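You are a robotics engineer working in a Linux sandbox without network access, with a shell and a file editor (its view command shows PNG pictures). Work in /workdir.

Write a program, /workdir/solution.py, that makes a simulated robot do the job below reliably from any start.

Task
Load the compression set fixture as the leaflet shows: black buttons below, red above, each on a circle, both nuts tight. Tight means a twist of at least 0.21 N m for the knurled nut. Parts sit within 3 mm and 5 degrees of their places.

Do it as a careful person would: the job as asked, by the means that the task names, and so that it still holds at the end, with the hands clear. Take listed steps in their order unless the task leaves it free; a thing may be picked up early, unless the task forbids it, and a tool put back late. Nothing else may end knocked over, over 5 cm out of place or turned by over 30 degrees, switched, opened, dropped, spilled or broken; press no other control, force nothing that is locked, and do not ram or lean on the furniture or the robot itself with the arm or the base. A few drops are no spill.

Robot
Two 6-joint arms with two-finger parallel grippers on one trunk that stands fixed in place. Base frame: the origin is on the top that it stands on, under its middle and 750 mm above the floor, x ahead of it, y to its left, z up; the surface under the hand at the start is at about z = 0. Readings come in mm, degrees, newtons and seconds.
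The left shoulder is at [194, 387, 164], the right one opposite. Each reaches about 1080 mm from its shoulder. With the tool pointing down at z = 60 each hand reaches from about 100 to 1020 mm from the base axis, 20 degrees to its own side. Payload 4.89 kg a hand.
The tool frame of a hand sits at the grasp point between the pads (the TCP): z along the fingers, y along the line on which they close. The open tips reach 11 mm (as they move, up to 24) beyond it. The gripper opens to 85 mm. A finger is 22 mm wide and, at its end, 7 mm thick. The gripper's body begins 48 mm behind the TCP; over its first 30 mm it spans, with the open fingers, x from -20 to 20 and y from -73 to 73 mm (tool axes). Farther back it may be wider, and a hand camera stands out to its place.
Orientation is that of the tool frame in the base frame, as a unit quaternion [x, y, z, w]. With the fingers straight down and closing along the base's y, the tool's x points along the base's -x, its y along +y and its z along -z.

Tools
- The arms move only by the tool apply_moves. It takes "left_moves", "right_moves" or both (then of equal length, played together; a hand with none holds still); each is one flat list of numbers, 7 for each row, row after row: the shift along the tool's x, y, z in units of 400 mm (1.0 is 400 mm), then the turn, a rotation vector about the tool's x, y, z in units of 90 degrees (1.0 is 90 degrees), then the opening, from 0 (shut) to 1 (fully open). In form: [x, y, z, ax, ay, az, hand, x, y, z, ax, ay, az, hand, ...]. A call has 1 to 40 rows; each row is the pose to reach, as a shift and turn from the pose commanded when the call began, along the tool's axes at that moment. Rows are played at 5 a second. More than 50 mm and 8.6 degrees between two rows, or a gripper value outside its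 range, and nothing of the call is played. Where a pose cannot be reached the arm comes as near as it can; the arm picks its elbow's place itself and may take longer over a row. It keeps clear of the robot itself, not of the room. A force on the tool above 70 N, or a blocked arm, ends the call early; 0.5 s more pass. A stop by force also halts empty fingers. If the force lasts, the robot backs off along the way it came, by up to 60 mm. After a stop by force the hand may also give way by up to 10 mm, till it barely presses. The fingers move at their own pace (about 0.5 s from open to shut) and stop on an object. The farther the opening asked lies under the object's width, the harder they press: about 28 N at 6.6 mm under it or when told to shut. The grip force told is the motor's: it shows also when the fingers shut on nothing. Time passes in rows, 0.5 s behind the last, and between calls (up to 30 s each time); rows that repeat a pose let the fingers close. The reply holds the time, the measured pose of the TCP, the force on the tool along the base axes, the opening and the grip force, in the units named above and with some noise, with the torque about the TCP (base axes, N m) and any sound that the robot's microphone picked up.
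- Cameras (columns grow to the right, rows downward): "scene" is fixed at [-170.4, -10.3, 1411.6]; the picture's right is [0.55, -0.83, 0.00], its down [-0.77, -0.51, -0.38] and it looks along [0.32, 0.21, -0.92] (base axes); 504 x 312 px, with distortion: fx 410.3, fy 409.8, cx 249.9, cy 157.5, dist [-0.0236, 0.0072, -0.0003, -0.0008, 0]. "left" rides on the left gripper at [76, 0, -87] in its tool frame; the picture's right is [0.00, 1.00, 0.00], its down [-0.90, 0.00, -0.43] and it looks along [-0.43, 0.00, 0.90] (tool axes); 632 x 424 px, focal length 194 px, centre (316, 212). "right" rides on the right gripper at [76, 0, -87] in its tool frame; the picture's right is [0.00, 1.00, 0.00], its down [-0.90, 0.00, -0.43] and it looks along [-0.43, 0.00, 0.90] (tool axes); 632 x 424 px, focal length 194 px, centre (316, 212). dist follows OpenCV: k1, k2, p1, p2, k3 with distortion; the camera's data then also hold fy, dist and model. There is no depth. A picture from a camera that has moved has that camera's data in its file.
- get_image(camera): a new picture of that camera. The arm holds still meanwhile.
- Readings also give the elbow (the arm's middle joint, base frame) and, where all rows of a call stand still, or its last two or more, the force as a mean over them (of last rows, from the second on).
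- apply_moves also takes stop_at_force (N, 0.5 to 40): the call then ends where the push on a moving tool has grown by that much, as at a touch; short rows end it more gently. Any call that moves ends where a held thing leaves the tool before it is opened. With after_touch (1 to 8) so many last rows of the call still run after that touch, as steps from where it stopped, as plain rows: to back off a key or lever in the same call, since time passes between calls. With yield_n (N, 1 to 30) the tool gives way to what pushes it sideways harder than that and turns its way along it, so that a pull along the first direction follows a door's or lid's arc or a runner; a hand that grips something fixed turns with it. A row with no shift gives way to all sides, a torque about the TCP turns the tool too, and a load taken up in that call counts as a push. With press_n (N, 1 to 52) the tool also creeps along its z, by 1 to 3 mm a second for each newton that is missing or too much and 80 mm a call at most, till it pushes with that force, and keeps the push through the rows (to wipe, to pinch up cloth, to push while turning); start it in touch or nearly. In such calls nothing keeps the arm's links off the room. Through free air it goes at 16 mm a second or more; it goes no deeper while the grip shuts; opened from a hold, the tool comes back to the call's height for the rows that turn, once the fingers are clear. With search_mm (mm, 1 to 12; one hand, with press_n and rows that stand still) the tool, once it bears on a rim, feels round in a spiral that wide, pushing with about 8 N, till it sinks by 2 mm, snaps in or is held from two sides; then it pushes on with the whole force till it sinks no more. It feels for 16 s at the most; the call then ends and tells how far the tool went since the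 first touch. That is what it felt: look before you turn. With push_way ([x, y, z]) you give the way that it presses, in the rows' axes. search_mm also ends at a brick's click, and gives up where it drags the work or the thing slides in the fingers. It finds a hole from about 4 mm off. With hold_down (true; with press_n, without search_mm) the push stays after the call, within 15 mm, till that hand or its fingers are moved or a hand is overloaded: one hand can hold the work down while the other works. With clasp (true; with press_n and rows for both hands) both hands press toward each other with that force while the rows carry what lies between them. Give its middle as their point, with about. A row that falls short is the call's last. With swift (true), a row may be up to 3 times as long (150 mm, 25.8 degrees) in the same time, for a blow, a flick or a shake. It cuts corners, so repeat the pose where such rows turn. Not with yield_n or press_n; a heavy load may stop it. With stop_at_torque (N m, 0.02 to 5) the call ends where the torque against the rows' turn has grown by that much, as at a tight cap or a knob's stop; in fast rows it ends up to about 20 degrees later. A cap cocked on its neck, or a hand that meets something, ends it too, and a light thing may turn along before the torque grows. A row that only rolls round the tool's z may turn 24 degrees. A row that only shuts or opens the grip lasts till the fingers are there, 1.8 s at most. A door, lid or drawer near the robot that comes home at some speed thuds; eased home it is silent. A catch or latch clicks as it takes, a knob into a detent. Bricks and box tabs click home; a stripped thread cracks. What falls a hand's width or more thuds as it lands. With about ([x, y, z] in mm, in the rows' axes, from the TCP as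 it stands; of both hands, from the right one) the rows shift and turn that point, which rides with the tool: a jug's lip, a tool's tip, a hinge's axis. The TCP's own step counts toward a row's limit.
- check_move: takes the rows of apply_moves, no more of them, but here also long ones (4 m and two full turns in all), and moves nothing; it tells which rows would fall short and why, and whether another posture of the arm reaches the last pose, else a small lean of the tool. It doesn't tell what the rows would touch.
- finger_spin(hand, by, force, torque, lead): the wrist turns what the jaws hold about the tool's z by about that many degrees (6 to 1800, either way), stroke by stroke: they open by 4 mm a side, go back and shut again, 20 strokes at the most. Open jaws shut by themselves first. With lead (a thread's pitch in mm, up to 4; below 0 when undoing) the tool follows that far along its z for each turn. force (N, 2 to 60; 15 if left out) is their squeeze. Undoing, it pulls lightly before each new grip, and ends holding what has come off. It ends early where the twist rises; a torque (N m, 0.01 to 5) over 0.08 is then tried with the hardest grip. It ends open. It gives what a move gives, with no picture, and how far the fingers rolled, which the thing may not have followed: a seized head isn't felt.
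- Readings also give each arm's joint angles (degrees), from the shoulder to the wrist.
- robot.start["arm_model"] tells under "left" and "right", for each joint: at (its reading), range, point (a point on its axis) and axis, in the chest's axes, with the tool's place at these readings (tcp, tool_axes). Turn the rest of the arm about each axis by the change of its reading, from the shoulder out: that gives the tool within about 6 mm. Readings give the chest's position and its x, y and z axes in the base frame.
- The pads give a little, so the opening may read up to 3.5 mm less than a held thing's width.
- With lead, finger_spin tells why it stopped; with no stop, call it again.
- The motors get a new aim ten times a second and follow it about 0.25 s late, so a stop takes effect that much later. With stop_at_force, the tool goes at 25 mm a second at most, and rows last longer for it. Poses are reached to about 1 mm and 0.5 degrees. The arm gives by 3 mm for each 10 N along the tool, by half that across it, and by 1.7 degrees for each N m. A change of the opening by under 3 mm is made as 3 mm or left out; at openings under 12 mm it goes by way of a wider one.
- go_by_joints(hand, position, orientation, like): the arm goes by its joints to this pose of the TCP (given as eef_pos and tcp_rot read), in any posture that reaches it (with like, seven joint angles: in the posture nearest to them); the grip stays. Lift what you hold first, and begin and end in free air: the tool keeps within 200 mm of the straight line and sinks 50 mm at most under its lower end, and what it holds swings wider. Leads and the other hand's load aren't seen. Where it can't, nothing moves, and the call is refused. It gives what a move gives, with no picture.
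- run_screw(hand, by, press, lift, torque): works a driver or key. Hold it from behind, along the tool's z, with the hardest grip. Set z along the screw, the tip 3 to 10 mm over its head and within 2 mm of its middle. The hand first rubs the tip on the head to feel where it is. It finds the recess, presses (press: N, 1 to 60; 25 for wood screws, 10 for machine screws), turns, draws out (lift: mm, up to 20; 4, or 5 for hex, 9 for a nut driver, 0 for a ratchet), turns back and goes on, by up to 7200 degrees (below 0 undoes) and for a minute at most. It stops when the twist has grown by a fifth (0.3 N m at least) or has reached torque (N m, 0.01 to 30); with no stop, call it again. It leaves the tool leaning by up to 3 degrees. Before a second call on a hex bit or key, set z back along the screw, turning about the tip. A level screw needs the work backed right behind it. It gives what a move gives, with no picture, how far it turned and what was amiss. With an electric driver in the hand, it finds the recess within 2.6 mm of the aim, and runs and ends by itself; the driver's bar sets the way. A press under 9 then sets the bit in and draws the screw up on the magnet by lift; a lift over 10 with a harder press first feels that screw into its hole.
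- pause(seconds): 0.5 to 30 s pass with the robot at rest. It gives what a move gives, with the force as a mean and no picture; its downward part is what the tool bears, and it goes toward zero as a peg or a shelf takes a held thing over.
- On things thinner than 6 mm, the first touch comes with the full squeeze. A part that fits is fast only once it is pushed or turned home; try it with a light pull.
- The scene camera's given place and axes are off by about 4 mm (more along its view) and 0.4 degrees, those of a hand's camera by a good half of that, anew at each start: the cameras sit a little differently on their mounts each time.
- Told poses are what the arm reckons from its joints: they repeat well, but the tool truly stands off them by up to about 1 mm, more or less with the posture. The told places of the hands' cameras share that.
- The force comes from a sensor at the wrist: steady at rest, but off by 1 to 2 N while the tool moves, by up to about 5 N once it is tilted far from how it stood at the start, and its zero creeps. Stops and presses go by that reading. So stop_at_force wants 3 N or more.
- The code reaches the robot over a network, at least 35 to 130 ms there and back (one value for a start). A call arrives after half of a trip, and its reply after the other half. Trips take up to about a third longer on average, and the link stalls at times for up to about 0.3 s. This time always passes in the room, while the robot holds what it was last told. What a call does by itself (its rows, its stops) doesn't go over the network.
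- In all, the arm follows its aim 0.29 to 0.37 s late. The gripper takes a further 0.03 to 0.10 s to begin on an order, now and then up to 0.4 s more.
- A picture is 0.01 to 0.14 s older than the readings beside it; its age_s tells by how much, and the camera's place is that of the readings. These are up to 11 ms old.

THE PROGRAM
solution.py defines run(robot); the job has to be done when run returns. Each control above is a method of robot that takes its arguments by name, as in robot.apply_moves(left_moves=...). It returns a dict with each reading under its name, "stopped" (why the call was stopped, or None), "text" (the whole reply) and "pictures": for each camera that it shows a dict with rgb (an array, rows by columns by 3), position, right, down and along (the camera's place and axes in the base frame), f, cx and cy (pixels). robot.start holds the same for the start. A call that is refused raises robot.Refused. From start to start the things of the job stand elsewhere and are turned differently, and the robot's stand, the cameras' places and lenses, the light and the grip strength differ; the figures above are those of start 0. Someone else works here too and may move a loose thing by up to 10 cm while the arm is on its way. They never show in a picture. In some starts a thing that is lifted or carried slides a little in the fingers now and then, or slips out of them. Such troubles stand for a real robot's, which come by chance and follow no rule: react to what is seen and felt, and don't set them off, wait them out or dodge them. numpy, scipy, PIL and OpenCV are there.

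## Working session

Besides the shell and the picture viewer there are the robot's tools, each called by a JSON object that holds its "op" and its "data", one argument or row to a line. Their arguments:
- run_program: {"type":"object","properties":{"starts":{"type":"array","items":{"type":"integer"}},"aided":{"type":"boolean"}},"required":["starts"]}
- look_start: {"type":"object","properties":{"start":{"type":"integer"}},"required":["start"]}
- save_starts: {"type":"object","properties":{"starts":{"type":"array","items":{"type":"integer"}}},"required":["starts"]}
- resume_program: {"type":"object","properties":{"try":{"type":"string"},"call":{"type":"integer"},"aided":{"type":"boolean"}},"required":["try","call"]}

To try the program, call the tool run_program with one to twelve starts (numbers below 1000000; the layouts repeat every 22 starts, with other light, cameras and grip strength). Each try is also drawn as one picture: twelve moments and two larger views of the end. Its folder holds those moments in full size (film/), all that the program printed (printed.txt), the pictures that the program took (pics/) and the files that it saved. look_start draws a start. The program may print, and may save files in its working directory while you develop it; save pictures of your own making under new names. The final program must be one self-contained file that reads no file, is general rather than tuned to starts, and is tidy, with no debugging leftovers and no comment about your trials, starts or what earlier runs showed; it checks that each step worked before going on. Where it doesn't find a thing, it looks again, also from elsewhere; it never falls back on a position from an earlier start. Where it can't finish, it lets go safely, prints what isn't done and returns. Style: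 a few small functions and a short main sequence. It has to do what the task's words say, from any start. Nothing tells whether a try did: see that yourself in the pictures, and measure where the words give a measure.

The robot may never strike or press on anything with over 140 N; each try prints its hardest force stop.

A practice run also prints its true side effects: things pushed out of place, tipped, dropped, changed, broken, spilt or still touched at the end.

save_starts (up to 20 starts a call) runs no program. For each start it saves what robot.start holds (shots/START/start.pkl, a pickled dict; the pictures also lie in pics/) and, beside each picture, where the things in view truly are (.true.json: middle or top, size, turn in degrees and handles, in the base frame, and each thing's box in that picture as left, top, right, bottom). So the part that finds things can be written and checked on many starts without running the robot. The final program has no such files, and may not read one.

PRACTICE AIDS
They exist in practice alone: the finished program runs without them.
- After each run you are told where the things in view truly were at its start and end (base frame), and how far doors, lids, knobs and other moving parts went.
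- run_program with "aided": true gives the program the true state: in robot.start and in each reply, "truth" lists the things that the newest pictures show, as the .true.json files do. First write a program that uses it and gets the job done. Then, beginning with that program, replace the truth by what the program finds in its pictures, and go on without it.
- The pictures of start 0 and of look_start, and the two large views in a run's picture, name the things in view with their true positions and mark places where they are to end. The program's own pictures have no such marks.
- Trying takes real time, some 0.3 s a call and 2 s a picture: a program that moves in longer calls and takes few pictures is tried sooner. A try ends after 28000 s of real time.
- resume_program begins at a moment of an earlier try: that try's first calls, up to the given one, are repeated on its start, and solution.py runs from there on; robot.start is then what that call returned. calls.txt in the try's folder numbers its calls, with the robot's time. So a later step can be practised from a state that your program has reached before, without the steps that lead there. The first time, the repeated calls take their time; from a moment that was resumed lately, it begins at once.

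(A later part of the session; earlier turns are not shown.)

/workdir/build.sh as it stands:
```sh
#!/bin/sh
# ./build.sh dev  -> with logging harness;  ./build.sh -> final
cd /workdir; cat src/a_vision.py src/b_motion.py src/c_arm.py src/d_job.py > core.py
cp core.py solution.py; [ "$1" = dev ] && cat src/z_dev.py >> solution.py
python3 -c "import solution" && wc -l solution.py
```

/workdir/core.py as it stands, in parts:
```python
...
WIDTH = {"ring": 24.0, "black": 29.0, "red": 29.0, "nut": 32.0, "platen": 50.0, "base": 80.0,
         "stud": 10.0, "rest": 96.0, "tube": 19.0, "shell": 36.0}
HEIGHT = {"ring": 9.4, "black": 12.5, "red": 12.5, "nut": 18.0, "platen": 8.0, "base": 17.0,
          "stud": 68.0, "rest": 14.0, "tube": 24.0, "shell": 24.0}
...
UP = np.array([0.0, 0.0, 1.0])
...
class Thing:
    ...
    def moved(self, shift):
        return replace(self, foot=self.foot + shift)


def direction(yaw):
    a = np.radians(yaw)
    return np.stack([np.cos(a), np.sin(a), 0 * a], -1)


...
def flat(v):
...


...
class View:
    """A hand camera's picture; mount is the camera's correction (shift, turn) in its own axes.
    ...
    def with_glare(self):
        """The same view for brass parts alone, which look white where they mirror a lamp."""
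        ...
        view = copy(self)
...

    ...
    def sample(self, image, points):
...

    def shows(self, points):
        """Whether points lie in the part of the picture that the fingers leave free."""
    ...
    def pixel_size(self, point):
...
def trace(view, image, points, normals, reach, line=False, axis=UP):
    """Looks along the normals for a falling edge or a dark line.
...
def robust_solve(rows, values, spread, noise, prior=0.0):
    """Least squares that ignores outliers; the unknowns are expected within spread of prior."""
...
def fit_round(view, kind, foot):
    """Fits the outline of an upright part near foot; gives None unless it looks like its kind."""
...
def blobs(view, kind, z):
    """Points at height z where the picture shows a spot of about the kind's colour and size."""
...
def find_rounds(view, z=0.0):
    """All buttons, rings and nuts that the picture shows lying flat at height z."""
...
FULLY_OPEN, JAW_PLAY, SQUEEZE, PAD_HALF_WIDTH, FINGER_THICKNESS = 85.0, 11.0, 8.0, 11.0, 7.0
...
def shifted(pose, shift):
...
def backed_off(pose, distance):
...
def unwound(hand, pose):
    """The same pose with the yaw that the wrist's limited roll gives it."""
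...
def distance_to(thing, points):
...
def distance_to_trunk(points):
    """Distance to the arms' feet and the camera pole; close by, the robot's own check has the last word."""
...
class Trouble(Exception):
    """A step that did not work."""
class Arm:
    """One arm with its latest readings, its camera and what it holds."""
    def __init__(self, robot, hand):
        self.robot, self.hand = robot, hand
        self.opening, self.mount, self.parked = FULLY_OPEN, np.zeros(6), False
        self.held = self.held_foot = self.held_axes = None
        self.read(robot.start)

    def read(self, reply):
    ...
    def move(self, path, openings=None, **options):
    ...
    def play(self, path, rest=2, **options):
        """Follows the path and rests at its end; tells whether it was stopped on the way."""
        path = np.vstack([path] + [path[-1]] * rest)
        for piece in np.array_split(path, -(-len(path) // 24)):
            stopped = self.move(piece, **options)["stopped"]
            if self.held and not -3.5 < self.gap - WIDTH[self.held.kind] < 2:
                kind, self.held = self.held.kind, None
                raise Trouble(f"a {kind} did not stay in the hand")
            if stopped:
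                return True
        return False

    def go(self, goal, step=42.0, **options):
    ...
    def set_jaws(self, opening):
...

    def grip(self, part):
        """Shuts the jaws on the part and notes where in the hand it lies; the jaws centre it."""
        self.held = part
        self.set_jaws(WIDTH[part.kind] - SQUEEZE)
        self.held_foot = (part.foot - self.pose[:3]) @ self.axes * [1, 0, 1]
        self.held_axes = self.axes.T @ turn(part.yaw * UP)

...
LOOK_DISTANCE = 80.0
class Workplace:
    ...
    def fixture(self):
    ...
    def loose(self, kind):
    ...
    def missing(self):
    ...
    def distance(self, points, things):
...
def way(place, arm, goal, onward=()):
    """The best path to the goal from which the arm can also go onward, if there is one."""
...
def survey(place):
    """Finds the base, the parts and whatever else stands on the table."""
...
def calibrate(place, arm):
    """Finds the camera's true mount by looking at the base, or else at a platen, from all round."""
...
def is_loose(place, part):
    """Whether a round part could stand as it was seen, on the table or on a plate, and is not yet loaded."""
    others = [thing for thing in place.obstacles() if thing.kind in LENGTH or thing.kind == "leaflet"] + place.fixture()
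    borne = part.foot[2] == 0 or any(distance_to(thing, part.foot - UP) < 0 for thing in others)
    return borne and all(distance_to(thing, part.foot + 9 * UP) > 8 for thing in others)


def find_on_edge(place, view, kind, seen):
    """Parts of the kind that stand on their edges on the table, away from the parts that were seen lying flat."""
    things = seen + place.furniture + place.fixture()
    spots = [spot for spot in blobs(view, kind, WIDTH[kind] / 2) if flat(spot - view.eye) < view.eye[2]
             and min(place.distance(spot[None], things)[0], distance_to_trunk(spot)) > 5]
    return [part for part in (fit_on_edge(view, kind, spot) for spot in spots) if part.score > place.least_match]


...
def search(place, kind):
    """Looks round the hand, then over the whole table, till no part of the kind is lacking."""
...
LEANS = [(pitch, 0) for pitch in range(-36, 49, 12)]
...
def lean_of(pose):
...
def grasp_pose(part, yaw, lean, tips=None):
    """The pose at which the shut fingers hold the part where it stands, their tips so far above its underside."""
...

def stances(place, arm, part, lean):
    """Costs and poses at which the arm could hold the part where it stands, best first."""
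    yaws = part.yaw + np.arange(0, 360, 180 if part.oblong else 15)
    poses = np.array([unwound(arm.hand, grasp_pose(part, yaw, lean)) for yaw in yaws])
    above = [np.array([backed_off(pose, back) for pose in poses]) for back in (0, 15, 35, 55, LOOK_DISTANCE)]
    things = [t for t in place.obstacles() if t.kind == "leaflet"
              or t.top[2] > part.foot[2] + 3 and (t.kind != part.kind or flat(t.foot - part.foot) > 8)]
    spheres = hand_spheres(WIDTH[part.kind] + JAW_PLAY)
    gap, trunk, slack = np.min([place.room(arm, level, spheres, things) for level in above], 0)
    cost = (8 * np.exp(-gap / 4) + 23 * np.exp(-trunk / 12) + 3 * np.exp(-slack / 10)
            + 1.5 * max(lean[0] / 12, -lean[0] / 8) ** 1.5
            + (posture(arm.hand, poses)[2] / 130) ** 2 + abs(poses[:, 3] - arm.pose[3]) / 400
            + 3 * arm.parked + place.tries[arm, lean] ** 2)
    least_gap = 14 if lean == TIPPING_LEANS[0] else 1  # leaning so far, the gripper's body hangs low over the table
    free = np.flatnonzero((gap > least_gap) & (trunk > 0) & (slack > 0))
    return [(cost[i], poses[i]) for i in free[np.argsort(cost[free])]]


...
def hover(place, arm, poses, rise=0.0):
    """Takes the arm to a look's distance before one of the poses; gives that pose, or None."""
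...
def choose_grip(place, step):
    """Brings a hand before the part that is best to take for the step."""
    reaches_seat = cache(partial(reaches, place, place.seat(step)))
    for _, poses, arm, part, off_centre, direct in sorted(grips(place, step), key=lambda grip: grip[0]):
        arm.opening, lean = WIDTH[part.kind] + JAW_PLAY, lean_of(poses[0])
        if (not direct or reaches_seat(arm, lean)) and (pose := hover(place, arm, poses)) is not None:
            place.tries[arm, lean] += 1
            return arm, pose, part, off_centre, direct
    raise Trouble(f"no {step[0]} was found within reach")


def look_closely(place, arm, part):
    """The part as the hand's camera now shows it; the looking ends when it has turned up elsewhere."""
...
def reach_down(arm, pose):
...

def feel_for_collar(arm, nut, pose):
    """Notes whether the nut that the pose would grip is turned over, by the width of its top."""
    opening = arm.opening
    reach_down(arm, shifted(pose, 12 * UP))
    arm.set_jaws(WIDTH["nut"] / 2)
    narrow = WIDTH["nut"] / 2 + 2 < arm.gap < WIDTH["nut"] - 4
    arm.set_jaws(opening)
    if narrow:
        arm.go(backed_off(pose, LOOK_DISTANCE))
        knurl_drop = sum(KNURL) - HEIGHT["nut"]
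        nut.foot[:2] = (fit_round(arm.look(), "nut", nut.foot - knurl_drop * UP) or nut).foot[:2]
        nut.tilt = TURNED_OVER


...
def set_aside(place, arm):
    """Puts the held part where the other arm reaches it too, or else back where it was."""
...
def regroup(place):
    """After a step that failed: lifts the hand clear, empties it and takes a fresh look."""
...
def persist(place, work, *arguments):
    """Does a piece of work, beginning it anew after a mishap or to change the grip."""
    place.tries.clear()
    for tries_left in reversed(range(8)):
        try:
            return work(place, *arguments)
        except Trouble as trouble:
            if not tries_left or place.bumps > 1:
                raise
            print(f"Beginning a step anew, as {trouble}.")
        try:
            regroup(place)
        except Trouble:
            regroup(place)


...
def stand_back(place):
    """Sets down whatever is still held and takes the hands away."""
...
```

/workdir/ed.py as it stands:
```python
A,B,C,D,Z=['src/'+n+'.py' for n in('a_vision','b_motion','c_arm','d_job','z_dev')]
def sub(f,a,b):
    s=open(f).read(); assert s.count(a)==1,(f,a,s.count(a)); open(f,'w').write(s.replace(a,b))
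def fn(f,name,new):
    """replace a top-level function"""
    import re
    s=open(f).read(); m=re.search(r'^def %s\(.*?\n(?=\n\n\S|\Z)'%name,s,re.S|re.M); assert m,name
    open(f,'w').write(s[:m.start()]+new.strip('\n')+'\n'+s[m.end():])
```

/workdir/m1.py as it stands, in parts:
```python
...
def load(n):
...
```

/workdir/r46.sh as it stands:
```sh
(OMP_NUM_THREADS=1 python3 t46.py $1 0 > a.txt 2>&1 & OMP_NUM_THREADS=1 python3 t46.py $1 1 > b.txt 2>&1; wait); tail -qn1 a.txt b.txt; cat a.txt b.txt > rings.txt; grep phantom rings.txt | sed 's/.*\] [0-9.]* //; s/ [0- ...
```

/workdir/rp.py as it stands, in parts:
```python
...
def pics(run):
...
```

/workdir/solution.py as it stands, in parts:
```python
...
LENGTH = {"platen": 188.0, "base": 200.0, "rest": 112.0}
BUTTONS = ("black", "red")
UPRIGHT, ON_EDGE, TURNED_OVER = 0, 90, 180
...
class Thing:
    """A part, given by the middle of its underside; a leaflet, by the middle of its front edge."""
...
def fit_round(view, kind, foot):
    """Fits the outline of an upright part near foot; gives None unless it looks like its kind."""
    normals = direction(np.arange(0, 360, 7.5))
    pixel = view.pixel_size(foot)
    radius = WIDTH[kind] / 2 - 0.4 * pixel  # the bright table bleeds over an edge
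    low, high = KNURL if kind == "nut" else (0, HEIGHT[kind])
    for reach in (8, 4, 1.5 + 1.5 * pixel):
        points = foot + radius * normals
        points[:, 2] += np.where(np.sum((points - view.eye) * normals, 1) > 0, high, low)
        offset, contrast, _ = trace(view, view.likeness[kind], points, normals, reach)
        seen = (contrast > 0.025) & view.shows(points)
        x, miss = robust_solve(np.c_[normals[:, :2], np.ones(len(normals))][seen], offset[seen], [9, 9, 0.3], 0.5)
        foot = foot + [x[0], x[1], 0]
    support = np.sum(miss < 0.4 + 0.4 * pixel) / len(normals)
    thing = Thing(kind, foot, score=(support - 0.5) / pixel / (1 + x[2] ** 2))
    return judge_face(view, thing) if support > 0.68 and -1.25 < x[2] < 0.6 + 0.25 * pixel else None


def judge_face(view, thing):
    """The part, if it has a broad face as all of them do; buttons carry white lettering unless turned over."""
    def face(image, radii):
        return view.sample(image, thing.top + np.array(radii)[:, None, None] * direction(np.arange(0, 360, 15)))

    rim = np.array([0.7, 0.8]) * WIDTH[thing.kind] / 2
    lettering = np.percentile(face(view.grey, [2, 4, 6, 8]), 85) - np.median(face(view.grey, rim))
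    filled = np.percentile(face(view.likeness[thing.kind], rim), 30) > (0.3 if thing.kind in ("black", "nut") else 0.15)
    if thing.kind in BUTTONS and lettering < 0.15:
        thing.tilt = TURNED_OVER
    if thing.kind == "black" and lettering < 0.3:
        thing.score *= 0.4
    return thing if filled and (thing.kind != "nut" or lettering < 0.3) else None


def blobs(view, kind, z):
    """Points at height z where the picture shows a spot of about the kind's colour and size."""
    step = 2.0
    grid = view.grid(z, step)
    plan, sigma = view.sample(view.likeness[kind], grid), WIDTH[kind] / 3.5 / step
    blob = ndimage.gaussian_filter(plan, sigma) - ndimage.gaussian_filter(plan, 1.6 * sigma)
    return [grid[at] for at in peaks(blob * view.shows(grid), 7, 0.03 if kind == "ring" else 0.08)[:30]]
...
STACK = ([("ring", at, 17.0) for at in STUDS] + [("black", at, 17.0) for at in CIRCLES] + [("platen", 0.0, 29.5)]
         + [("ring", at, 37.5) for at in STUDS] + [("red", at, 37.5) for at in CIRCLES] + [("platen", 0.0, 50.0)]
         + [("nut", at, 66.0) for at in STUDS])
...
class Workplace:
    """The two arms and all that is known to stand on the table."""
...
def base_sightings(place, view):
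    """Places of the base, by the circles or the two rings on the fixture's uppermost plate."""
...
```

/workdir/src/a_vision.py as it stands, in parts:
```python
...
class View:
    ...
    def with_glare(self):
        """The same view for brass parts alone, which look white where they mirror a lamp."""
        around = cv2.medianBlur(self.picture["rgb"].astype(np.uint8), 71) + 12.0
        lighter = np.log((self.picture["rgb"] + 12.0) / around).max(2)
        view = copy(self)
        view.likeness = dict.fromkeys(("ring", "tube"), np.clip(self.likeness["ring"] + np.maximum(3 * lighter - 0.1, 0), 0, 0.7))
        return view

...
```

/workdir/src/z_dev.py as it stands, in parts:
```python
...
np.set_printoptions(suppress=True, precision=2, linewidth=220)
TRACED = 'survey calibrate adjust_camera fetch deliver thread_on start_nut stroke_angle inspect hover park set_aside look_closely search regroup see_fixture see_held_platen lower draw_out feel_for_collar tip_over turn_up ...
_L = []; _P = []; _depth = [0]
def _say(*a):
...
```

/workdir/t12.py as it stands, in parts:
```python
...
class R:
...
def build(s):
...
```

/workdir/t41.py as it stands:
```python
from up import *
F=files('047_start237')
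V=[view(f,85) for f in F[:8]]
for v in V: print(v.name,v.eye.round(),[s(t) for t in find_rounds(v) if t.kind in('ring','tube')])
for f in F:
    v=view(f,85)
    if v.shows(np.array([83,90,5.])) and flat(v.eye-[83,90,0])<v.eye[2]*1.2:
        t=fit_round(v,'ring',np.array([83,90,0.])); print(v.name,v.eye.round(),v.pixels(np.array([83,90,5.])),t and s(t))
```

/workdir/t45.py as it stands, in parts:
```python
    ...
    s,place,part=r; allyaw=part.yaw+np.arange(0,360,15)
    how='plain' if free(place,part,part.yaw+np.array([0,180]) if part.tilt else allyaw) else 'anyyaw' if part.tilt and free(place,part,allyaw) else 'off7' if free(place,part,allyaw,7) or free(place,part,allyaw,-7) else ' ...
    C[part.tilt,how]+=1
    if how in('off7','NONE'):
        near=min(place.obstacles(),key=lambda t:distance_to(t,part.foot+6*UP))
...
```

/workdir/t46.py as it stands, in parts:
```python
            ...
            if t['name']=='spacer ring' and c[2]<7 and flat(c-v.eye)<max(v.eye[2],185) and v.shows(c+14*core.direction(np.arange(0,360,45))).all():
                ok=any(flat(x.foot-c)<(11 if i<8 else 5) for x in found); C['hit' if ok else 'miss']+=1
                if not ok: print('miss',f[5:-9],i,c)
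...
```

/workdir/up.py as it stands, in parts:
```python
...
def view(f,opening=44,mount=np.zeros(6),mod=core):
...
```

View /workdir/v/a.png

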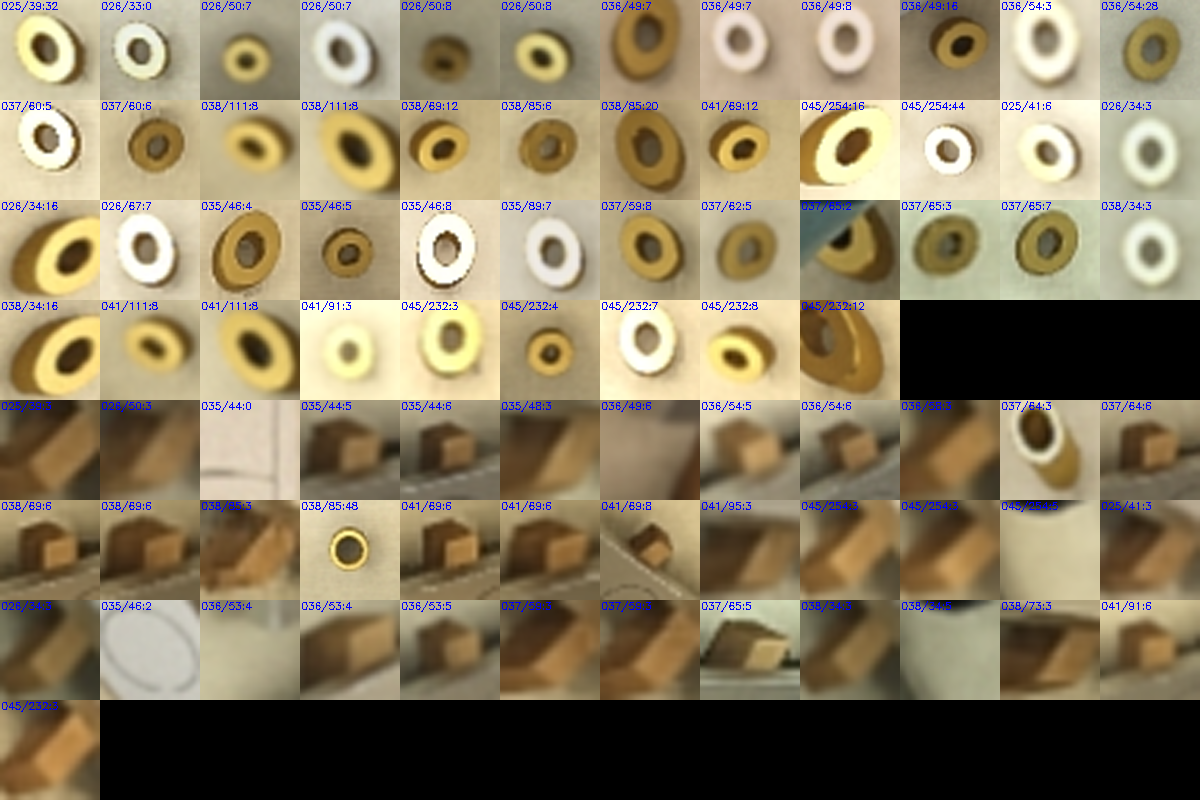

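```bash
cd /workdir && cat > t48.py <<'E'
import sys,pickle,cv2,numpy as np,re,core
from core import *
L=[l for l in open('rings.txt') if l.startswith('miss')]; cache={}
def fit(view,kind,foot):
    normals = direction(np.arange(0, 360, 7.5)); pixel = view.pixel_size(foot); radius = WIDTH[kind] / 2 - 0.4 * pixel
    for reach in (8, 4, 1.5 + 1.5 * pixel):
        points = foot + radius * normals
        points[:, 2] += np.where(np.sum((points - view.eye) * normals, 1) > 0, HEIGHT[kind], 0)
        offset, contrast, _ = trace(view, view.likeness[kind], points, normals, reach)
        seen = (contrast > 0.025) & view.shows(points)
        x, miss = robust_solve(np.c_[normals[:, :2], np.ones(len(normals))][seen], offset[seen], [9, 9, 0.3], 0.5)
        foot = foot + [x[0], x[1], 0]
    fill=np.percentile(view.sample(view.likeness[kind],foot+HEIGHT[kind]*UP+np.array([8.4,9.6])[:,None,None]*direction(np.arange(0,360,15))),30)
    return f"sup{np.sum(miss < 0.4 + 0.4 * pixel)/48:.2f} dr{x[2]:.1f} fill{fill:.2f} blob{min([flat(b-foot) for b in blobs(view,kind,7)] or [99]):.0f}"
for l in L:
    _,run,i=l.split()[:3]; c=np.array([float(x) for x in re.search(r'\[(.*?)\]',l)[1].split()]); c=np.r_[c[:2],0]
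    if run not in cache: cache={run:pickle.load(open(f'runs/{run}/pics.pkl','rb'))}
    p=cache[run][int(i)]; pic=dict(p['pic']); pic['rgb']=cv2.imdecode(pic['rgb'],1); v=core.View(pic,p['pose'][:3],p['gap'],p['mount'])
    print(run[:3],run[9:],i,f"px{v.pixel_size(c):.1f}",fit(v,'ring',c),'|',fit(v.with_glare(),'ring',c),[f"{t.kind}{flat(t.foot-c):.0f}" for t in find_rounds(v) if flat(t.foot-c)<16])
E
python3 t48.py
```

```text
025 39 32 px1.8 sup0.90 dr0.5 fill0.00 blob5 | sup1.00 dr0.2 fill0.48 blob3 ['tube4']
026 33 0 px1.6 sup0.46 dr0.3 fill0.00 blob9 | sup0.90 dr0.2 fill0.53 blob1 ['tube2']
026 50 7 px1.8 sup1.00 dr1.1 fill0.63 blob2 | sup1.00 dr1.2 fill0.70 blob2 ['tube2']
026 50 7 px1.7 sup0.15 dr-0.0 fill0.00 blob120 | sup0.65 dr-1.1 fill0.26 blob1 []
026 50 8 px2.0 sup1.00 dr-1.0 fill0.76 blob2 | sup1.00 dr-0.4 fill0.65 blob2 ['ring7']
026 50 8 px1.7 sup0.96 dr0.5 fill0.60 blob1 | sup1.00 dr0.7 fill0.70 blob0 ['ring5']
036 49 7 px1.7 sup1.00 dr-0.2 fill0.94 blob1 | sup1.00 dr0.2 fill0.70 blob1 ['tube4']
036 49 7 px1.6 sup0.15 dr-0.0 fill0.00 blob152 | sup1.00 dr-1.0 fill0.59 blob2 ['tube4']
036 49 8 px1.5 sup0.12 dr-0.0 fill0.00 blob145 | sup1.00 dr-0.7 fill0.68 blob1 ['tube3']
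036 49 16 px1.3 sup1.00 dr0.0 fill0.92 blob3 | sup1.00 dr0.3 fill0.70 blob3 ['ring5']
036 54 3 px2.3 sup0.35 dr-0.0 fill0.00 blob178 | sup0.56 dr-0.2 fill0.33 blob179 []
036 54 28 px1.1 sup1.00 dr-0.4 fill0.96 blob2 | sup1.00 dr-0.1 fill0.70 blob0 ['tube2']
037 60 5 px1.7 sup0.40 dr0.2 fill0.00 blob2 | sup0.94 dr0.2 fill0.57 blob1 ['tube6']
037 60 6 px1.7 sup1.00 dr0.5 fill0.98 blob2 | sup1.00 dr0.6 fill0.70 blob2 ['tube4']
038 111 8 px2.1 sup1.00 dr-0.7 fill0.66 blob2 | sup1.00 dr-0.2 fill0.69 blob2 ['ring5']
038 111 8 px1.9 sup1.00 dr-0.4 fill0.75 blob1 | sup1.00 dr-0.1 fill0.70 blob0 ['ring5']
038 69 12 px1.4 sup0.98 dr-0.6 fill0.73 blob3 | sup1.00 dr-0.4 fill0.70 blob1 ['ring6']
038 85 6 px1.7 sup1.00 dr0.2 fill1.00 blob2 | sup1.00 dr0.4 fill0.70 blob2 ['tube5']
038 85 20 px1.6 sup1.00 dr0.1 fill1.00 blob1 | sup1.00 dr0.3 fill0.70 blob1 ['tube4']
041 69 12 px1.4 sup1.00 dr-0.6 fill0.69 blob4 | sup1.00 dr-0.4 fill0.70 blob2 ['ring6']
045 254 16 px1.5 sup0.96 dr-0.2 fill0.12 blob10 | sup0.98 dr-0.1 fill0.12 blob10 []
045 254 44 px1.1 sup0.44 dr0.2 fill0.00 blob4 | sup0.90 dr-0.1 fill0.61 blob2 ['tube3']
025 41 6 px1.7 sup0.58 dr0.2 fill0.00 blob2 | sup0.90 dr0.1 fill0.15 blob0 []
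026 34 3 px2.2 sup0.17 dr-0.0 fill0.00 blob71 | sup1.00 dr-0.7 fill0.55 blob1 ['tube2']
026 34 16 px1.5 sup1.00 dr-0.2 fill0.58 blob6 | sup1.00 dr0.1 fill0.70 blob3 ['ring6']
026 67 7 px1.7 sup0.15 dr-0.0 fill0.00 blob7 | sup0.79 dr0.1 fill0.66 blob2 ['tube3']
035 46 4 px1.7 sup1.00 dr0.3 fill0.99 blob1 | sup1.00 dr0.4 fill0.70 blob2 ['tube5']
035 46 5 px1.7 sup1.00 dr0.4 fill0.92 blob2 | sup1.00 dr0.6 fill0.70 blob2 ['tube3']
035 46 8 px1.5 sup0.25 dr-0.2 fill0.00 blob9 | sup0.90 dr0.0 fill0.68 blob2 ['tube4']
035 89 7 px1.7 sup0.10 dr-0.0 fill0.00 blob161 | sup0.65 dr-0.5 fill0.56 blob3 ['tube6']
037 59 8 px1.6 sup1.00 dr0.1 fill0.95 blob2 | sup1.00 dr0.4 fill0.70 blob1 ['tube4']
037 62 5 px1.7 sup1.00 dr-0.6 fill0.91 blob1 | sup1.00 dr-0.2 fill0.70 blob1 ['tube5']
037 65 2 px2.0 sup0.54 dr0.2 fill0.00 blob8 | sup0.50 dr0.1 fill0.03 blob8 []
037 65 3 px2.4 sup1.00 dr0.3 fill0.99 blob1 | sup1.00 dr0.5 fill0.70 blob1 ['tube6']
037 65 7 px1.7 sup1.00 dr0.2 fill0.99 blob1 | sup1.00 dr0.4 fill0.70 blob1 ['tube5']
038 34 3 px2.2 sup0.08 dr-0.0 fill0.00 blob82 | sup1.00 dr-0.7 fill0.56 blob3 ['tube2']
038 34 16 px1.5 sup1.00 dr-0.1 fill0.58 blob8 | sup1.00 dr0.1 fill0.70 blob2 ['ring5']
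041 111 8 px2.1 sup1.00 dr-0.6 fill0.66 blob1 | sup1.00 dr-0.2 fill0.69 blob3 ['ring5']
041 111 8 px1.9 sup1.00 dr-0.5 fill0.76 blob2 | sup1.00 dr-0.1 fill0.70 blob2 ['ring5']
041 91 3 px2.2 sup0.50 dr-0.7 fill0.21 blob3 | sup0.50 dr-0.7 fill0.21 blob3 []
045 232 3 px2.2 sup0.79 dr1.3 fill0.19 blob3 | sup0.94 dr1.2 fill0.22 blob4 []
045 232 4 px1.7 sup1.00 dr1.0 fill0.77 blob3 | sup1.00 dr1.0 fill0.70 blob1 ['tube2']
045 232 7 px1.6 sup0.31 dr-0.6 fill0.00 blob73 | sup0.62 dr-0.6 fill0.38 blob4 ['tube2']
045 232 8 px2.1 sup1.00 dr0.0 fill0.63 blob5 | sup1.00 dr0.3 fill0.65 blob2 ['ring5']
045 232 12 px1.4 sup0.88 dr0.1 fill1.00 blob5 | sup0.88 dr0.3 fill0.70 blob2 ['ring6']
```

```bash
cd /workdir && cat > t49.py <<'E'
# radial profiles of ring/tube fits, labelled by truth
import sys,pickle,glob,cv2,numpy as np,core
from core import *
part=int(sys.argv[1]); out=[]
runs=sorted(glob.glob('runs/03[5-8]*/pics.pkl')+glob.glob('runs/04[15]*/pics.pkl')+glob.glob('runs/02[56]*/pics.pkl'))[part::2]
for f in runs:
    P=pickle.load(open(f,'rb')); tubes={tuple(t['centre']) for p in P for t in p['truth'] or [] if t['name']=='inner tube'}
    if tubes: a=max(tubes,key=lambda c:c[1]); tubes={(a[0],a[1]-67.5*k,12) for k in range(3)}
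    for i,p in enumerate(P):
        if not p['truth'] or p['held'] or (i>8 and i%3): continue
        pic=dict(p['pic']); pic['rgb']=cv2.imdecode(pic['rgb'],1); v=View(pic,p['pose'][:3],p['gap'],p['mount'])
        T=[('ring',np.array(t['centre'],float)) for t in p['truth'] if t['name']=='spacer ring' and t['centre'][2]<7]+[('tube',np.array(c)) for c in tubes]
        for g,w in enumerate((v,v.with_glare())):
            for kind in('ring','tube'):
                for spot in blobs(w,kind,7):
                    t=fit_round(w,kind,spot-7*UP)
                    if t:
                        lab=[k for k,c in T if flat(c-t.foot)<16] or ['none']
                        pts=t.top+np.linspace(0,1.3,14)[:,None,None]*WIDTH[kind]/2*direction(np.arange(0,360,15))
                        out.append(dict(run=f[5:-9],i=i,g=g,kind=kind,lab=lab[0],score=t.score,foot=t.foot,px=v.pixel_size(t.foot),grey=v.sample(v.grey,pts),yel=v.sample(v.yellow,pts),r=flat(t.foot-v.eye)/v.eye[2]))
pickle.dump(out,open(f'prof{part}.pkl','wb'))
E
(OMP_NUM_THREADS=1 python3 t49.py 0 & OMP_NUM_THREADS=1 python3 t49.py 1; wait)
cat > t50.py <<'E'
import pickle,numpy as np
np.set_printoptions(suppress=True,precision=2,linewidth=200)
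O=pickle.load(open('prof0.pkl','rb'))+pickle.load(open('prof1.pkl','rb'))
def hole(o):
    g=np.median(o['grey'],1); return g
for kind in('ring','tube'):
    for lab in('ring','tube','none'):
        S=[o for o in O if o['kind']==kind and o['lab']==lab]
        G=np.array([np.log(hole(o)) for o in S]); G-=G[:,8:9]
        print('fit',kind,'true',lab,len(S)); print('  med',np.median(G,0))
        for name,m in (('g6-g8',G[:,6]),('g2-g7',G[:,2]-G[:,7]),('(g7-g3)-(g9-g6)',G[:,7]-G[:,3]-(G[:,9]-G[:,6])),('g6-g3 - (g8-g6)',G[:,6]-G[:,3]-(G[:,8]-G[:,6]))): print('  ',name,np.percentile(m,[0,1,3,10,50,90,97,99,100]))
E
python3 t50.py
```

```text
fit ring true ring 1976
  med [-0.85 -0.87 -0.87 -0.79 -0.51 -0.15 -0.    0.    0.   -0.01  0.01  0.11  0.14  0.15]
   g6-g8 [-0.32 -0.17 -0.1  -0.05 -0.    0.03  0.04  0.06  0.27]
   g2-g7 [-1.91 -1.68 -1.54 -1.37 -0.87 -0.39 -0.24 -0.14  0.06]
   (g7-g3)-(g9-g6) [-0.31 -0.15 -0.05  0.18  0.8   1.3   1.48  1.61  1.99]
   g6-g3 - (g8-g6) [-0.13  0.03  0.13  0.29  0.77  1.28  1.46  1.59  1.96]
fit ring true tube 195
  med [-0.52 -0.54 -0.4  -0.15 -0.1  -0.07 -0.04 -0.03  0.    0.06  0.15  0.23  0.3   0.32]
   g6-g8 [-0.49 -0.3  -0.21 -0.1  -0.04  0.02  0.04  0.1   0.15]
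   g2-g7 [-1.62 -1.5  -1.39 -0.97 -0.31  0.02  0.05  0.11  0.26]
   (g7-g3)-(g9-g6) [-0.58 -0.29 -0.19 -0.13 -0.    0.94  1.17  1.35  1.51]
   g6-g3 - (g8-g6) [-0.44 -0.14 -0.11 -0.08  0.05  0.93  1.13  1.34  1.52]
fit ring true none 264
  med [ 0.05  0.06  0.06  0.05 -0.03 -0.2  -0.03 -0.01  0.    0.02  0.05  0.11  0.19  0.23]
   g6-g8 [-0.21 -0.2  -0.18 -0.12 -0.03  0.04  0.12  0.16  0.22]
   g2-g7 [-1.29 -1.04 -0.81 -0.67  0.05  0.37  0.53  0.72  0.74]
   (g7-g3)-(g9-g6) [-0.75 -0.57 -0.49 -0.35 -0.07  0.58  0.71  0.82  1.2 ]
   g6-g3 - (g8-g6) [-0.56 -0.5  -0.44 -0.33 -0.07  0.54  0.67  0.74  1.18]
fit tube true ring 518
  med [-0.72 -0.72 -0.66 -0.54 -0.39 -0.22 -0.04 -0.01  0.    0.02  0.04  0.05  0.07  0.08]
   g6-g8 [-0.41 -0.15 -0.13 -0.1  -0.04  0.01  0.08  0.14  0.32]
   g2-g7 [-1.3  -1.13 -1.06 -0.94 -0.65 -0.29 -0.07 -0.01  0.04]
   (g7-g3)-(g9-g6) [-0.1  -0.07  0.01  0.12  0.47  0.79  0.89  0.99  1.04]
   g6-g3 - (g8-g6) [-0.11 -0.05  0.03  0.13  0.45  0.76  0.88  0.96  1.03]
fit tube true tube 879
  med [-1.26 -1.27 -1.29 -1.3  -1.29 -1.04 -0.6  -0.19  0.    0.03  0.08  0.16  0.18  0.18]
   g6-g8 [-1.67 -1.51 -1.36 -1.11 -0.6  -0.37 -0.27 -0.21 -0.1 ]
   g2-g7 [-1.78 -1.67 -1.54 -1.39 -1.07 -0.74 -0.52 -0.45 -0.31]
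   (g7-g3)-(g9-g6) [-0.91 -0.54 -0.44 -0.24  0.46  0.82  0.98  1.09  1.32]
   g6-g3 - (g8-g6) [-1.78 -1.56 -1.35 -0.99  0.15  0.6   0.71  0.8   1.03]
fit tube true none 19
  med [ 0.01  0.01  0.01  0.01  0.01  0.01  0.    0.    0.   -0.01 -0.02 -0.01 -0.   -0.01]
   g6-g8 [-0.24 -0.22 -0.17 -0.06  0.    0.17  0.23  0.25  0.25]
   g2-g7 [-0.14 -0.11 -0.07 -0.01  0.01  0.26  0.28  0.29  0.29]
   (g7-g3)-(g9-g6) [-0.17 -0.16 -0.15 -0.06  0.    0.01  0.02  0.02  0.02]
   g6-g3 - (g8-g6) [-0.21 -0.21 -0.21 -0.08 -0.    0.03  0.07  0.09  0.09]
```

```bash
cd /workdir && python3 - <<'E'
from ed import *
fn(A,'judge_face','''
def judge_face(view, thing):
    """The part, if its face is that of its kind; buttons carry white lettering unless they are turned over."""
    def face(image, radii):
        return view.sample(image, thing.top + np.array(radii)[:, None, None] * direction(np.arange(0, 360, 15)))

    radius = WIDTH[thing.kind] / 2
    rim = [0.7 * radius, 0.8 * radius]
    lettering = np.percentile(face(view.grey, [2, 4, 6, 8]), 85) - np.median(face(view.grey, rim))
    fits = np.percentile(face(view.likeness[thing.kind], rim), 30) > (0.3 if thing.kind in ("black", "nut") else 0.15)
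    if thing.kind in BRASS:
        hole, inner, outer = np.log(np.median(face(view.grey, [0.2 * radius, 0.6 * radius, 0.8 * radius]), 1))
        thin_walled = inner < outer - 0.18
        fits &= abs(hole - outer) > 0.06 and thin_walled == (thing.kind == "tube")
        thing.score *= 3 if thin_walled else 1
    if thing.kind in BUTTONS and lettering < 0.15:
        thing.tilt = TURNED_OVER
    if thing.kind == "black" and lettering < 0.3:
        thing.score *= 0.4
    return thing if fits and (thing.kind != "nut" or lettering < 0.3) else None
''')
sub(A,'''BUTTONS = ("black", "red")''','''BUTTONS, BRASS = ("black", "red"), ("ring", "tube")''')
sub(A,'''        view.likeness = dict.fromkeys(("ring", "tube"), np.clip(self.likeness["ring"] + np.maximum(3 * lighter - 0.1, 0), 0, 0.7))''','''        view.likeness = dict.fromkeys(BRASS, np.minimum(self.likeness["ring"] + np.maximum(3 * lighter - 0.1, 0), 0.7))''')
E
./build.sh >/dev/null; cp final_v2.py solution.py; sed -i 's/(11 if i<8 else 5)/(11 if i<14 else 6)/' t46.py; sh r46.sh core; python3 t47.py rings.txt miss 1; mv v/a.png v/b.png; python3 t47.py rings.txt phantom 1; python3 mont.py 1 1 v/b.png v/a.png
cat > t51.py <<'E'
# base sightings old vs new on saved aided pictures; on-edge phantoms
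import sys,pickle,glob,cv2,numpy as np,core,core_old
from collections import Counter
from t12 import R
C=Counter()
for f in sorted(glob.glob('runs/03[5-8]*/pics.pkl')+glob.glob('runs/04[15]*/pics.pkl'))[int(sys.argv[1])::2]:
    P=pickle.load(open(f,'rb'))
    for i,p in enumerate(P):
        if not p['truth'] or i%2 or not any(s[0] in('deliver','inspect') for s in p['stack']) or p['loaded'] in (0,6,12): continue
        b=[t['centre'] for t in p['truth'] if t['name']=='fixture base']
        if not b: continue
        pic=dict(p['pic']); pic['rgb']=cv2.imdecode(pic['rgb'],1); r=[]
        for m in(core_old,core):
            v=m.View(pic,p['pose'][:3],p['gap'],p['mount']); place=m.Workplace(R()); place.base=m.Thing(**p['base']); place.loaded=m.STACK[:p['loaded']]
            S=[m.flat(s.foot-b[0]) for s in m.base_sightings(place,v)]; S=[x for x in S if x<10]
            r.append('none' if not S else 'ok' if S[0]<2 else 'off')
        C[tuple(r)]+=1
print(C)
E
(OMP_NUM_THREADS=1 python3 t51.py 0 & OMP_NUM_THREADS=1 python3 t51.py 1; wait)
```

```text
{'hit': 375, 'ph': 18, 'miss': 6}
{'hit': 336, 'ph': 12, 'miss': 5}
     28 platen
      2 spacer ring
Counter({('ok', 'ok'): 135, ('none', 'none'): 90, ('ok', 'none'): 9})
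Counter({('ok', 'ok'): 157, ('none', 'none'): 94, ('ok', 'none'): 12, ('none', 'ok'): 1})
```

View /workdir/v/a.png

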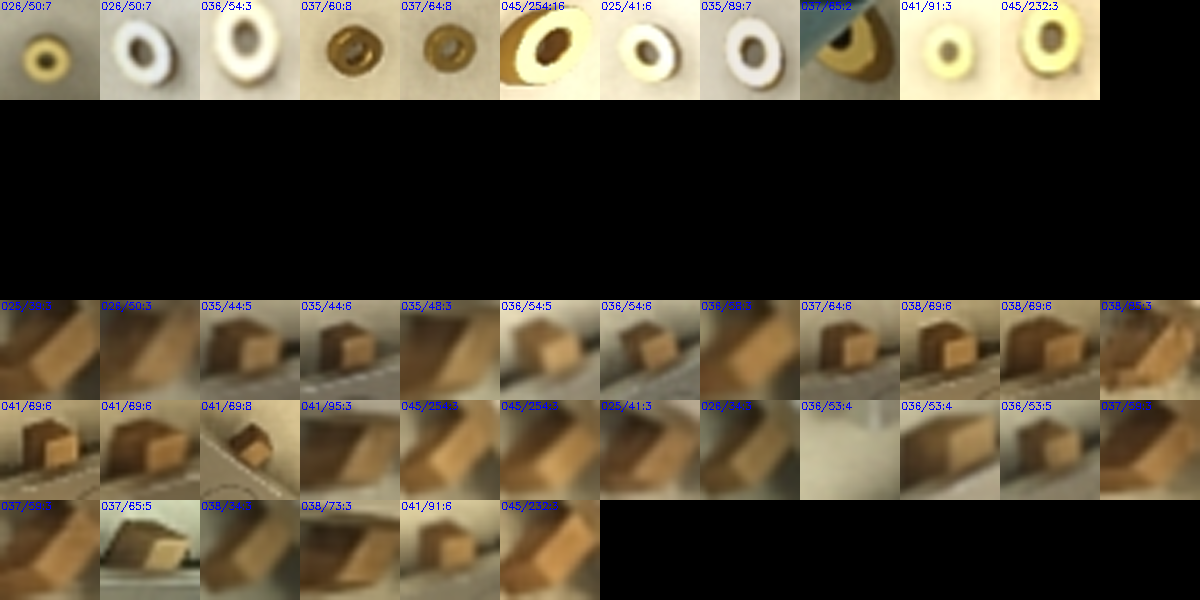

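```bash
cd /workdir && cmp solution.py final_v2.py && python3 - <<'E'
from ed import *
sub(A,'''    if thing.kind in BRASS:
''','''    if thing.kind in BRASS and thing.foot[2] == 0:  # higher up, a stud may fill the hole
''')
E
./build.sh >/dev/null; cp final_v2.py solution.py
(OMP_NUM_THREADS=1 python3 t51.py 0 & OMP_NUM_THREADS=1 python3 t51.py 1; wait); python3 t41.py; cat exp_g.py; cat t36.py
```

```text
Counter({('ok', 'ok'): 144, ('none', 'none'): 89, ('none', 'ok'): 1})
Counter({('ok', 'ok'): 169, ('none', 'none'): 92, ('none', 'ok'): 3})
006_left [314. 451. 306.] ['ring(446,467)s0.56', 'ring(459,205)s0.37', 'ring(293,108)s0.40']
009_left [306. 621. 306.] ['ring(447,466)s0.45']
013_left [134. 595. 306.] ['ring(449,466)s0.40']
019_right [454.  80. 418.] ['tube(313,-96)s1.60', 'tube(313,-163)s1.06', 'tube(312,-29)s0.47', 'ring(458,204)s0.42', 'ring(446,463)s0.32', 'ring(329,536)s0.18']
023_right [274.  20. 309.] ['tube(310,-29)s0.84', 'tube(310,-96)s1.10', 'tube(310,-163)s1.09', 'ring(292,107)s0.56']
026_right [113.  60. 308.] ['tube(309,-29)s0.66', 'ring(291,108)s0.44', 'ring(83,89)s0.18']
030_right [123. 241. 307.] ['tube(310,-27)s0.64', 'tube(307,-91)s0.25', 'ring(84,91)s0.24', 'ring(455,206)s0.17', 'tube(308,-158)s0.15', 'ring(291,111)s0.12']
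033_right [294. 289. 308.] ['tube(311,-25)s0.87', 'tube(311,-91)s0.74', 'ring(293,111)s0.53', 'ring(457,206)s0.47', 'ring(445,464)s0.35']
026_right [113.  60. 308.] [338.35  94.17] None
030_right [123. 241. 307.] [201.49  84.99] None
304_right [113.  60. 307.] [339.14  93.22] None
461_right [113.  60. 307.] [337.61  93.96] None
469_left [249. -69. 197.] [606.03  55.4 ] ring(84,89)s0.25

# experiment: tip parts over on purpose, then let the normal flow right them
def spoil(place, kind, tilt):
    step = [s for s in STACK if s[0] == kind][0]
    arm, lean = persist(place, fetch, step)
    arm.held.tilt = tilt
    n = len(place.parts)
    turn_up(place, arm, lean)
    assert len(place.parts) == n + 1
    part = place.parts.pop()
    withdraw(arm)
    for v in islice(views_of(place, arm, part.foot), 3): pass
    return part, step

def right(place, step, foot):
    others = [p for p in place.loose(step[0])]
    def work(place):
        if place.lacks(step[0]): search(place, step[0])
        for p in place.loose(step[0]):
            if not any(flat(p.foot - o.foot) < 10 for o in others): place.only = p
        arm, lean = fetch(place, step)
        if arm.held.tilt != UPRIGHT:
            turn_up(place, arm, lean)
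            raise Trouble("had fallen over")
        return arm
    arm = persist(place, work)
    set_aside(place, arm); arm.look(); place.only = None

_grips = grips
def grips(place, step):
    return [g for g in _grips(place, step) if getattr(place, 'only', None) in (None, g[3])]

def run(robot):
    place = Workplace(robot)
    survey(place)
    for arm in reversed(place.arms):
        calibrate(place, arm)
    for kind, tilt in (("nut", 180), ("nut", 90), ("black", 90), ("ring", 90), ("red", 180), ("nut", 90)):
        try:
            _say('=====', kind, tilt)
            part, step = spoil(place, kind, tilt)
            right(place, step, part.foot)
        except Trouble as e:
            _say('FAILED', e); place.only = None; regroup(place)
import sys,re,pickle,numpy as np
for run in sys.argv[1:]:
    d='runs/'+run; P=pickle.load(open(d+'/pics.pkl','rb')); print('#####',run); last=None
    for i,l in enumerate(open(d+'/log.txt').read().split('\n')):
        s=re.sub(r' +',' ',l.strip())
        if s.startswith(('=====','FAILED','!!','< look_closely','< tip_over','Trace')) or s.startswith('> find_on_edge') and '-> ()' not in s: print(i+1,s[:130])
        m=re.search(r'#\d+ pic (\d+)',s)
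        if m:
            t=[(q['name'].split()[-1],*[int(x) for x in q['centre']],int(q['yaw']),q['tilt']) for q in P[int(m[1])]['truth'] or [] if q.get('tilt',0)>8 and 'leaflet' not in q['name']]
            if t!=last and P[int(m[1])]['truth']: print('      pic',m[1],t); last=t
```

```bash
cd /workdir && python3 - <<'E'
from ed import *
sub(C,'''        self.held = self.held_foot = self.held_axes = None
''','''        self.held = self.held_foot = self.held_axes = self.held_widths = None
''')
sub(C,'''            if self.held and not -3.5 < self.gap - WIDTH[self.held.kind] < 2:''','''            if self.held and not self.held_widths[0] - 3.5 < self.gap < self.held_widths[1] + 2:''')
sub(C,'''    def grip(self, part):
        """Shuts the jaws on the part and notes where in the hand it lies; the jaws centre it."""
        self.held = part
        self.set_jaws(WIDTH[part.kind] - SQUEEZE)
''','''    def grip(self, part, anyhow=False):
        """Shuts the jaws on the part and notes where in the hand it lies; the jaws centre it."""
        width, height = WIDTH[part.kind], HEIGHT[part.kind]
        self.held, self.held_widths = part, (height, np.hypot(width, height)) if anyhow else (width, width)
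        self.set_jaws(self.held_widths[0] - SQUEEZE)
''')
sub(D,'''    return borne and all(distance_to(thing, part.foot + 9 * UP) > 8 for thing in others)''',
'''    return borne and all(distance_to(thing, part.foot + 9 * UP) > 8 * (thing.kind != "leaflet") for thing in others)''')
sub(D,'''    things = seen + place.furniture + place.fixture()
    spots = [spot for spot in blobs(view, kind, WIDTH[kind] / 2) if flat(spot - view.eye) < view.eye[2]
             and min(place.distance(spot[None], things)[0], distance_to_trunk(spot)) > 5]''','''    things = seen + place.loose("tube") + place.loose("shell") + place.furniture + place.fixture()
    spots = [spot for spot in blobs(view, kind, WIDTH[kind] / 2) if flat(spot - view.eye) < view.eye[2]
             and min(place.distance(spot[None], things)[0], distance_to_trunk(spot)) > 1]''')
sub(D,'''def stances(place, arm, part, lean):
    """Costs and poses at which the arm could hold the part where it stands, best first."""
    yaws = part.yaw + np.arange(0, 360, 180 if part.oblong else 15)
    poses = np.array([unwound(arm.hand, grasp_pose(part, yaw, lean)) for yaw in yaws])
''','''def stances(place, arm, part, lean, aside=0):
    """Costs and poses at which the arm could hold the part where it stands, best first.

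    With aside, the hand stands so far off the part's middle, towards its camera, and may be turned any way.
    """
    yaws = part.yaw + np.arange(0, 360, 180 if part.oblong and not aside else 15)
    poses = np.array([unwound(arm.hand, grasp_pose(part.moved(-aside * direction(yaw)), yaw, lean)) for yaw in yaws])
''')
sub(D,'''    raise Trouble(f"no {step[0]} was found within reach")
''','''    rescue(place, step[0])
    raise Trouble(f"no {step[0]} lay within easy reach")
''')
sub(D,'''def feel_for_collar(''','''def rescue(place, kind):
    """Takes a round part that lies in a tight spot in whatever way there is, and sets it aside."""
    parts = place.loose(kind) if kind != "platen" else []
    ways = [(cost + aside + 8 * part.oblong * np.cos(np.radians(pose[3] - part.yaw)) ** 2, arm, part, pose)
            for arm, part, lean, aside in product(place.arms, parts, LEANS[1:5], (1, 4, 7))
            for cost, pose in stances(place, arm, part, lean, aside)[:4]]
    for _, arm, part, pose in sorted(ways, key=lambda way: way[0])[:30]:
        arm.opening = WIDTH[kind] + JAW_PLAY
        if hover(place, arm, [pose]) is not None:
            place.tries[arm, lean_of(pose)] += 1
            seen = look_closely(place, arm, part)
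            pose = shifted(pose, seen.foot - part.foot)
            if hover(place, arm, [pose]) is not None:
                place.parts.remove(seen)
                reach_down(arm, pose)
                arm.grip(seen, anyhow=True)
                arm.go(backed_off(pose, LOOK_DISTANCE))
                set_aside(place, arm)
            return


def feel_for_collar(''')
sub(D,'reversed(range(8))','reversed(range(12))')
sub(Z,'tip_over turn_up','tip_over turn_up rescue')
E
cat > exp_i.py <<'E'

# experiment: open the jaws once in mid-carry for every round part; skip tightening
_play = Arm.play; _S = dict(done=set(), place=None, rng=None)
def play(self, path, rest=2, **options):
    place, rng = _S['place'], _S['rng']; key = len(place.loaded)
    if self.held and self.held.kind != 'platen' and self.held.tilt == 0 and key not in _S['done'] and not options and len(path) >= 2 and path[-1, 2] > 90 and rng.random() < (0.45 if self.pose[2] < 60 else 0.9):
        _S['done'].add(key); path = path[:22]; k = int(rng.integers(1, len(path) + 1))
        path = np.vstack([path] + [path[-1]] * 6)[:k + 2]; path = np.vstack([path] + [path[-1]] * 4)
        _say('===== DROP', self.held.kind, 'near', path[max(k - 2, 0)].round())
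        self.move(path, [self.opening] * k + [self.gap + 12] * 2 + [self.opening] * 4)
        return _play(self, self.pose[None], 0)
    return _play(self, path, rest, **options)
Arm.play = play

def run(robot):
    _S['place'] = place = Workplace(robot); _S['rng'] = np.random.default_rng(int(abs(place.arms[0].pose[0] * 10 + place.arms[1].pose[1] * 7 + robot.start['pictures']['left']['rgb'].sum() % 9973)))
    survey(place)
    for arm in reversed(place.arms):
        calibrate(place, arm)
    fails = 0
    while place.missing() and fails < 2:
        try: persist(place, load_next)
        except Trouble as e:
            _say('FAILED', e); print('FAILED', len(place.loaded), e); fails += 1; place.bumps = 0
            place.loaded.append(place.missing()[0])
            with suppress(Trouble): regroup(place)
    with suppress(Trouble): stand_back(place)
def print(*a, _p=print):
    if not str(a[0]).startswith('Beginning'): _p(*a)
E
cat > xi.sh <<'E'
#!/bin/sh
cd /workdir; ./build.sh >/dev/null; cat core.py exp_i.py src/z_dev.py > solution.py; python3 -c "import solution"
E
chmod +x xi.sh; ./xi.sh
python3 - <<'E'
s=open('/workdir/t45.py').read()
a=s.index("    how='plain'"); b=s.index("    C[part.tilt,how]")
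s=s[:a]+"""    for arm in place.arms: arm.parked=False
    how='plain' if any(stances(place,a,part,l) for l in LEANS[3:]+LEANS[:3] for a in place.arms) else 'rescue' if any(stances(place,a,part,l,d) for d in (7,4,1) for l in LEANS[1:5] for a in place.arms) else 'NONE'
"""+s[b:].replace("('off7','NONE')","('NONE',)")
open('/workdir/t52.py','w').write(s.replace('<200','<100'))
E
(OMP_NUM_THREADS=1 python3 t52.py 1 > a.txt 2>&1 & OMP_NUM_THREADS=1 python3 t52.py 2 > b.txt 2>&1; wait); cat a.txt b.txt | sort | head -40
```

```text
NONE 1 ring [506. 401.] 0 128 leaflet 4 trunk 359 clutter 99
NONE 11 ring [620. 224.] 90 5 leaflet 9 trunk 506 clutter 109
NONE 11 ring [635. 227.] 0 9 leaflet 6 trunk 520 clutter 119
NONE 15 ring [579. 111.] 90 150 leaflet 7 trunk 517 clutter 64
NONE 16 ring [370. 449.] 90 3 rest 15 trunk 225 clutter 125
NONE 17 ring [485. 463.] 0 85 leaflet 5 trunk 340 clutter 73
NONE 18 ring [229. 496.] 0 4 platen 15 trunk 98 clutter 119
NONE 19 red [541. 185.] 0 96 leaflet 8 trunk 448 clutter 62
NONE 19 red [554. 188.] 90 122 leaflet 5 trunk 459 clutter 62
NONE 21 nut [146. 467.] 90 40 rest 136 trunk 11 clutter 30
NONE 3 nut [128. 515.] 90 159 base 141 trunk 30 clutter 39
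NONE 3 red [394. 557.] 90 175 platen 16 trunk 274 clutter 27
NONE 7 black [582. 177.] 90 174 leaflet 9 trunk 489 clutter 79
NONE 8 red [573.  39.] 90 8 leaflet 9 trunk 507 clutter 74
NONE 8 red [583.  38.] 90 173 leaflet 10 trunk 517 clutter 68
NONE 8 ring [510. 284.] 0 97 leaflet 3 trunk 383 clutter 45
[((0, 'NONE'), 1), ((0, 'plain'), 340), ((0, 'rescue'), 9), ((90, 'NONE'), 5), ((90, 'plain'), 436), ((90, 'rescue'), 121)]
[((0, 'NONE'), 5), ((0, 'plain'), 362), ((0, 'rescue'), 6), ((90, 'NONE'), 5), ((90, 'plain'), 429), ((90, 'rescue'), 100)]
```

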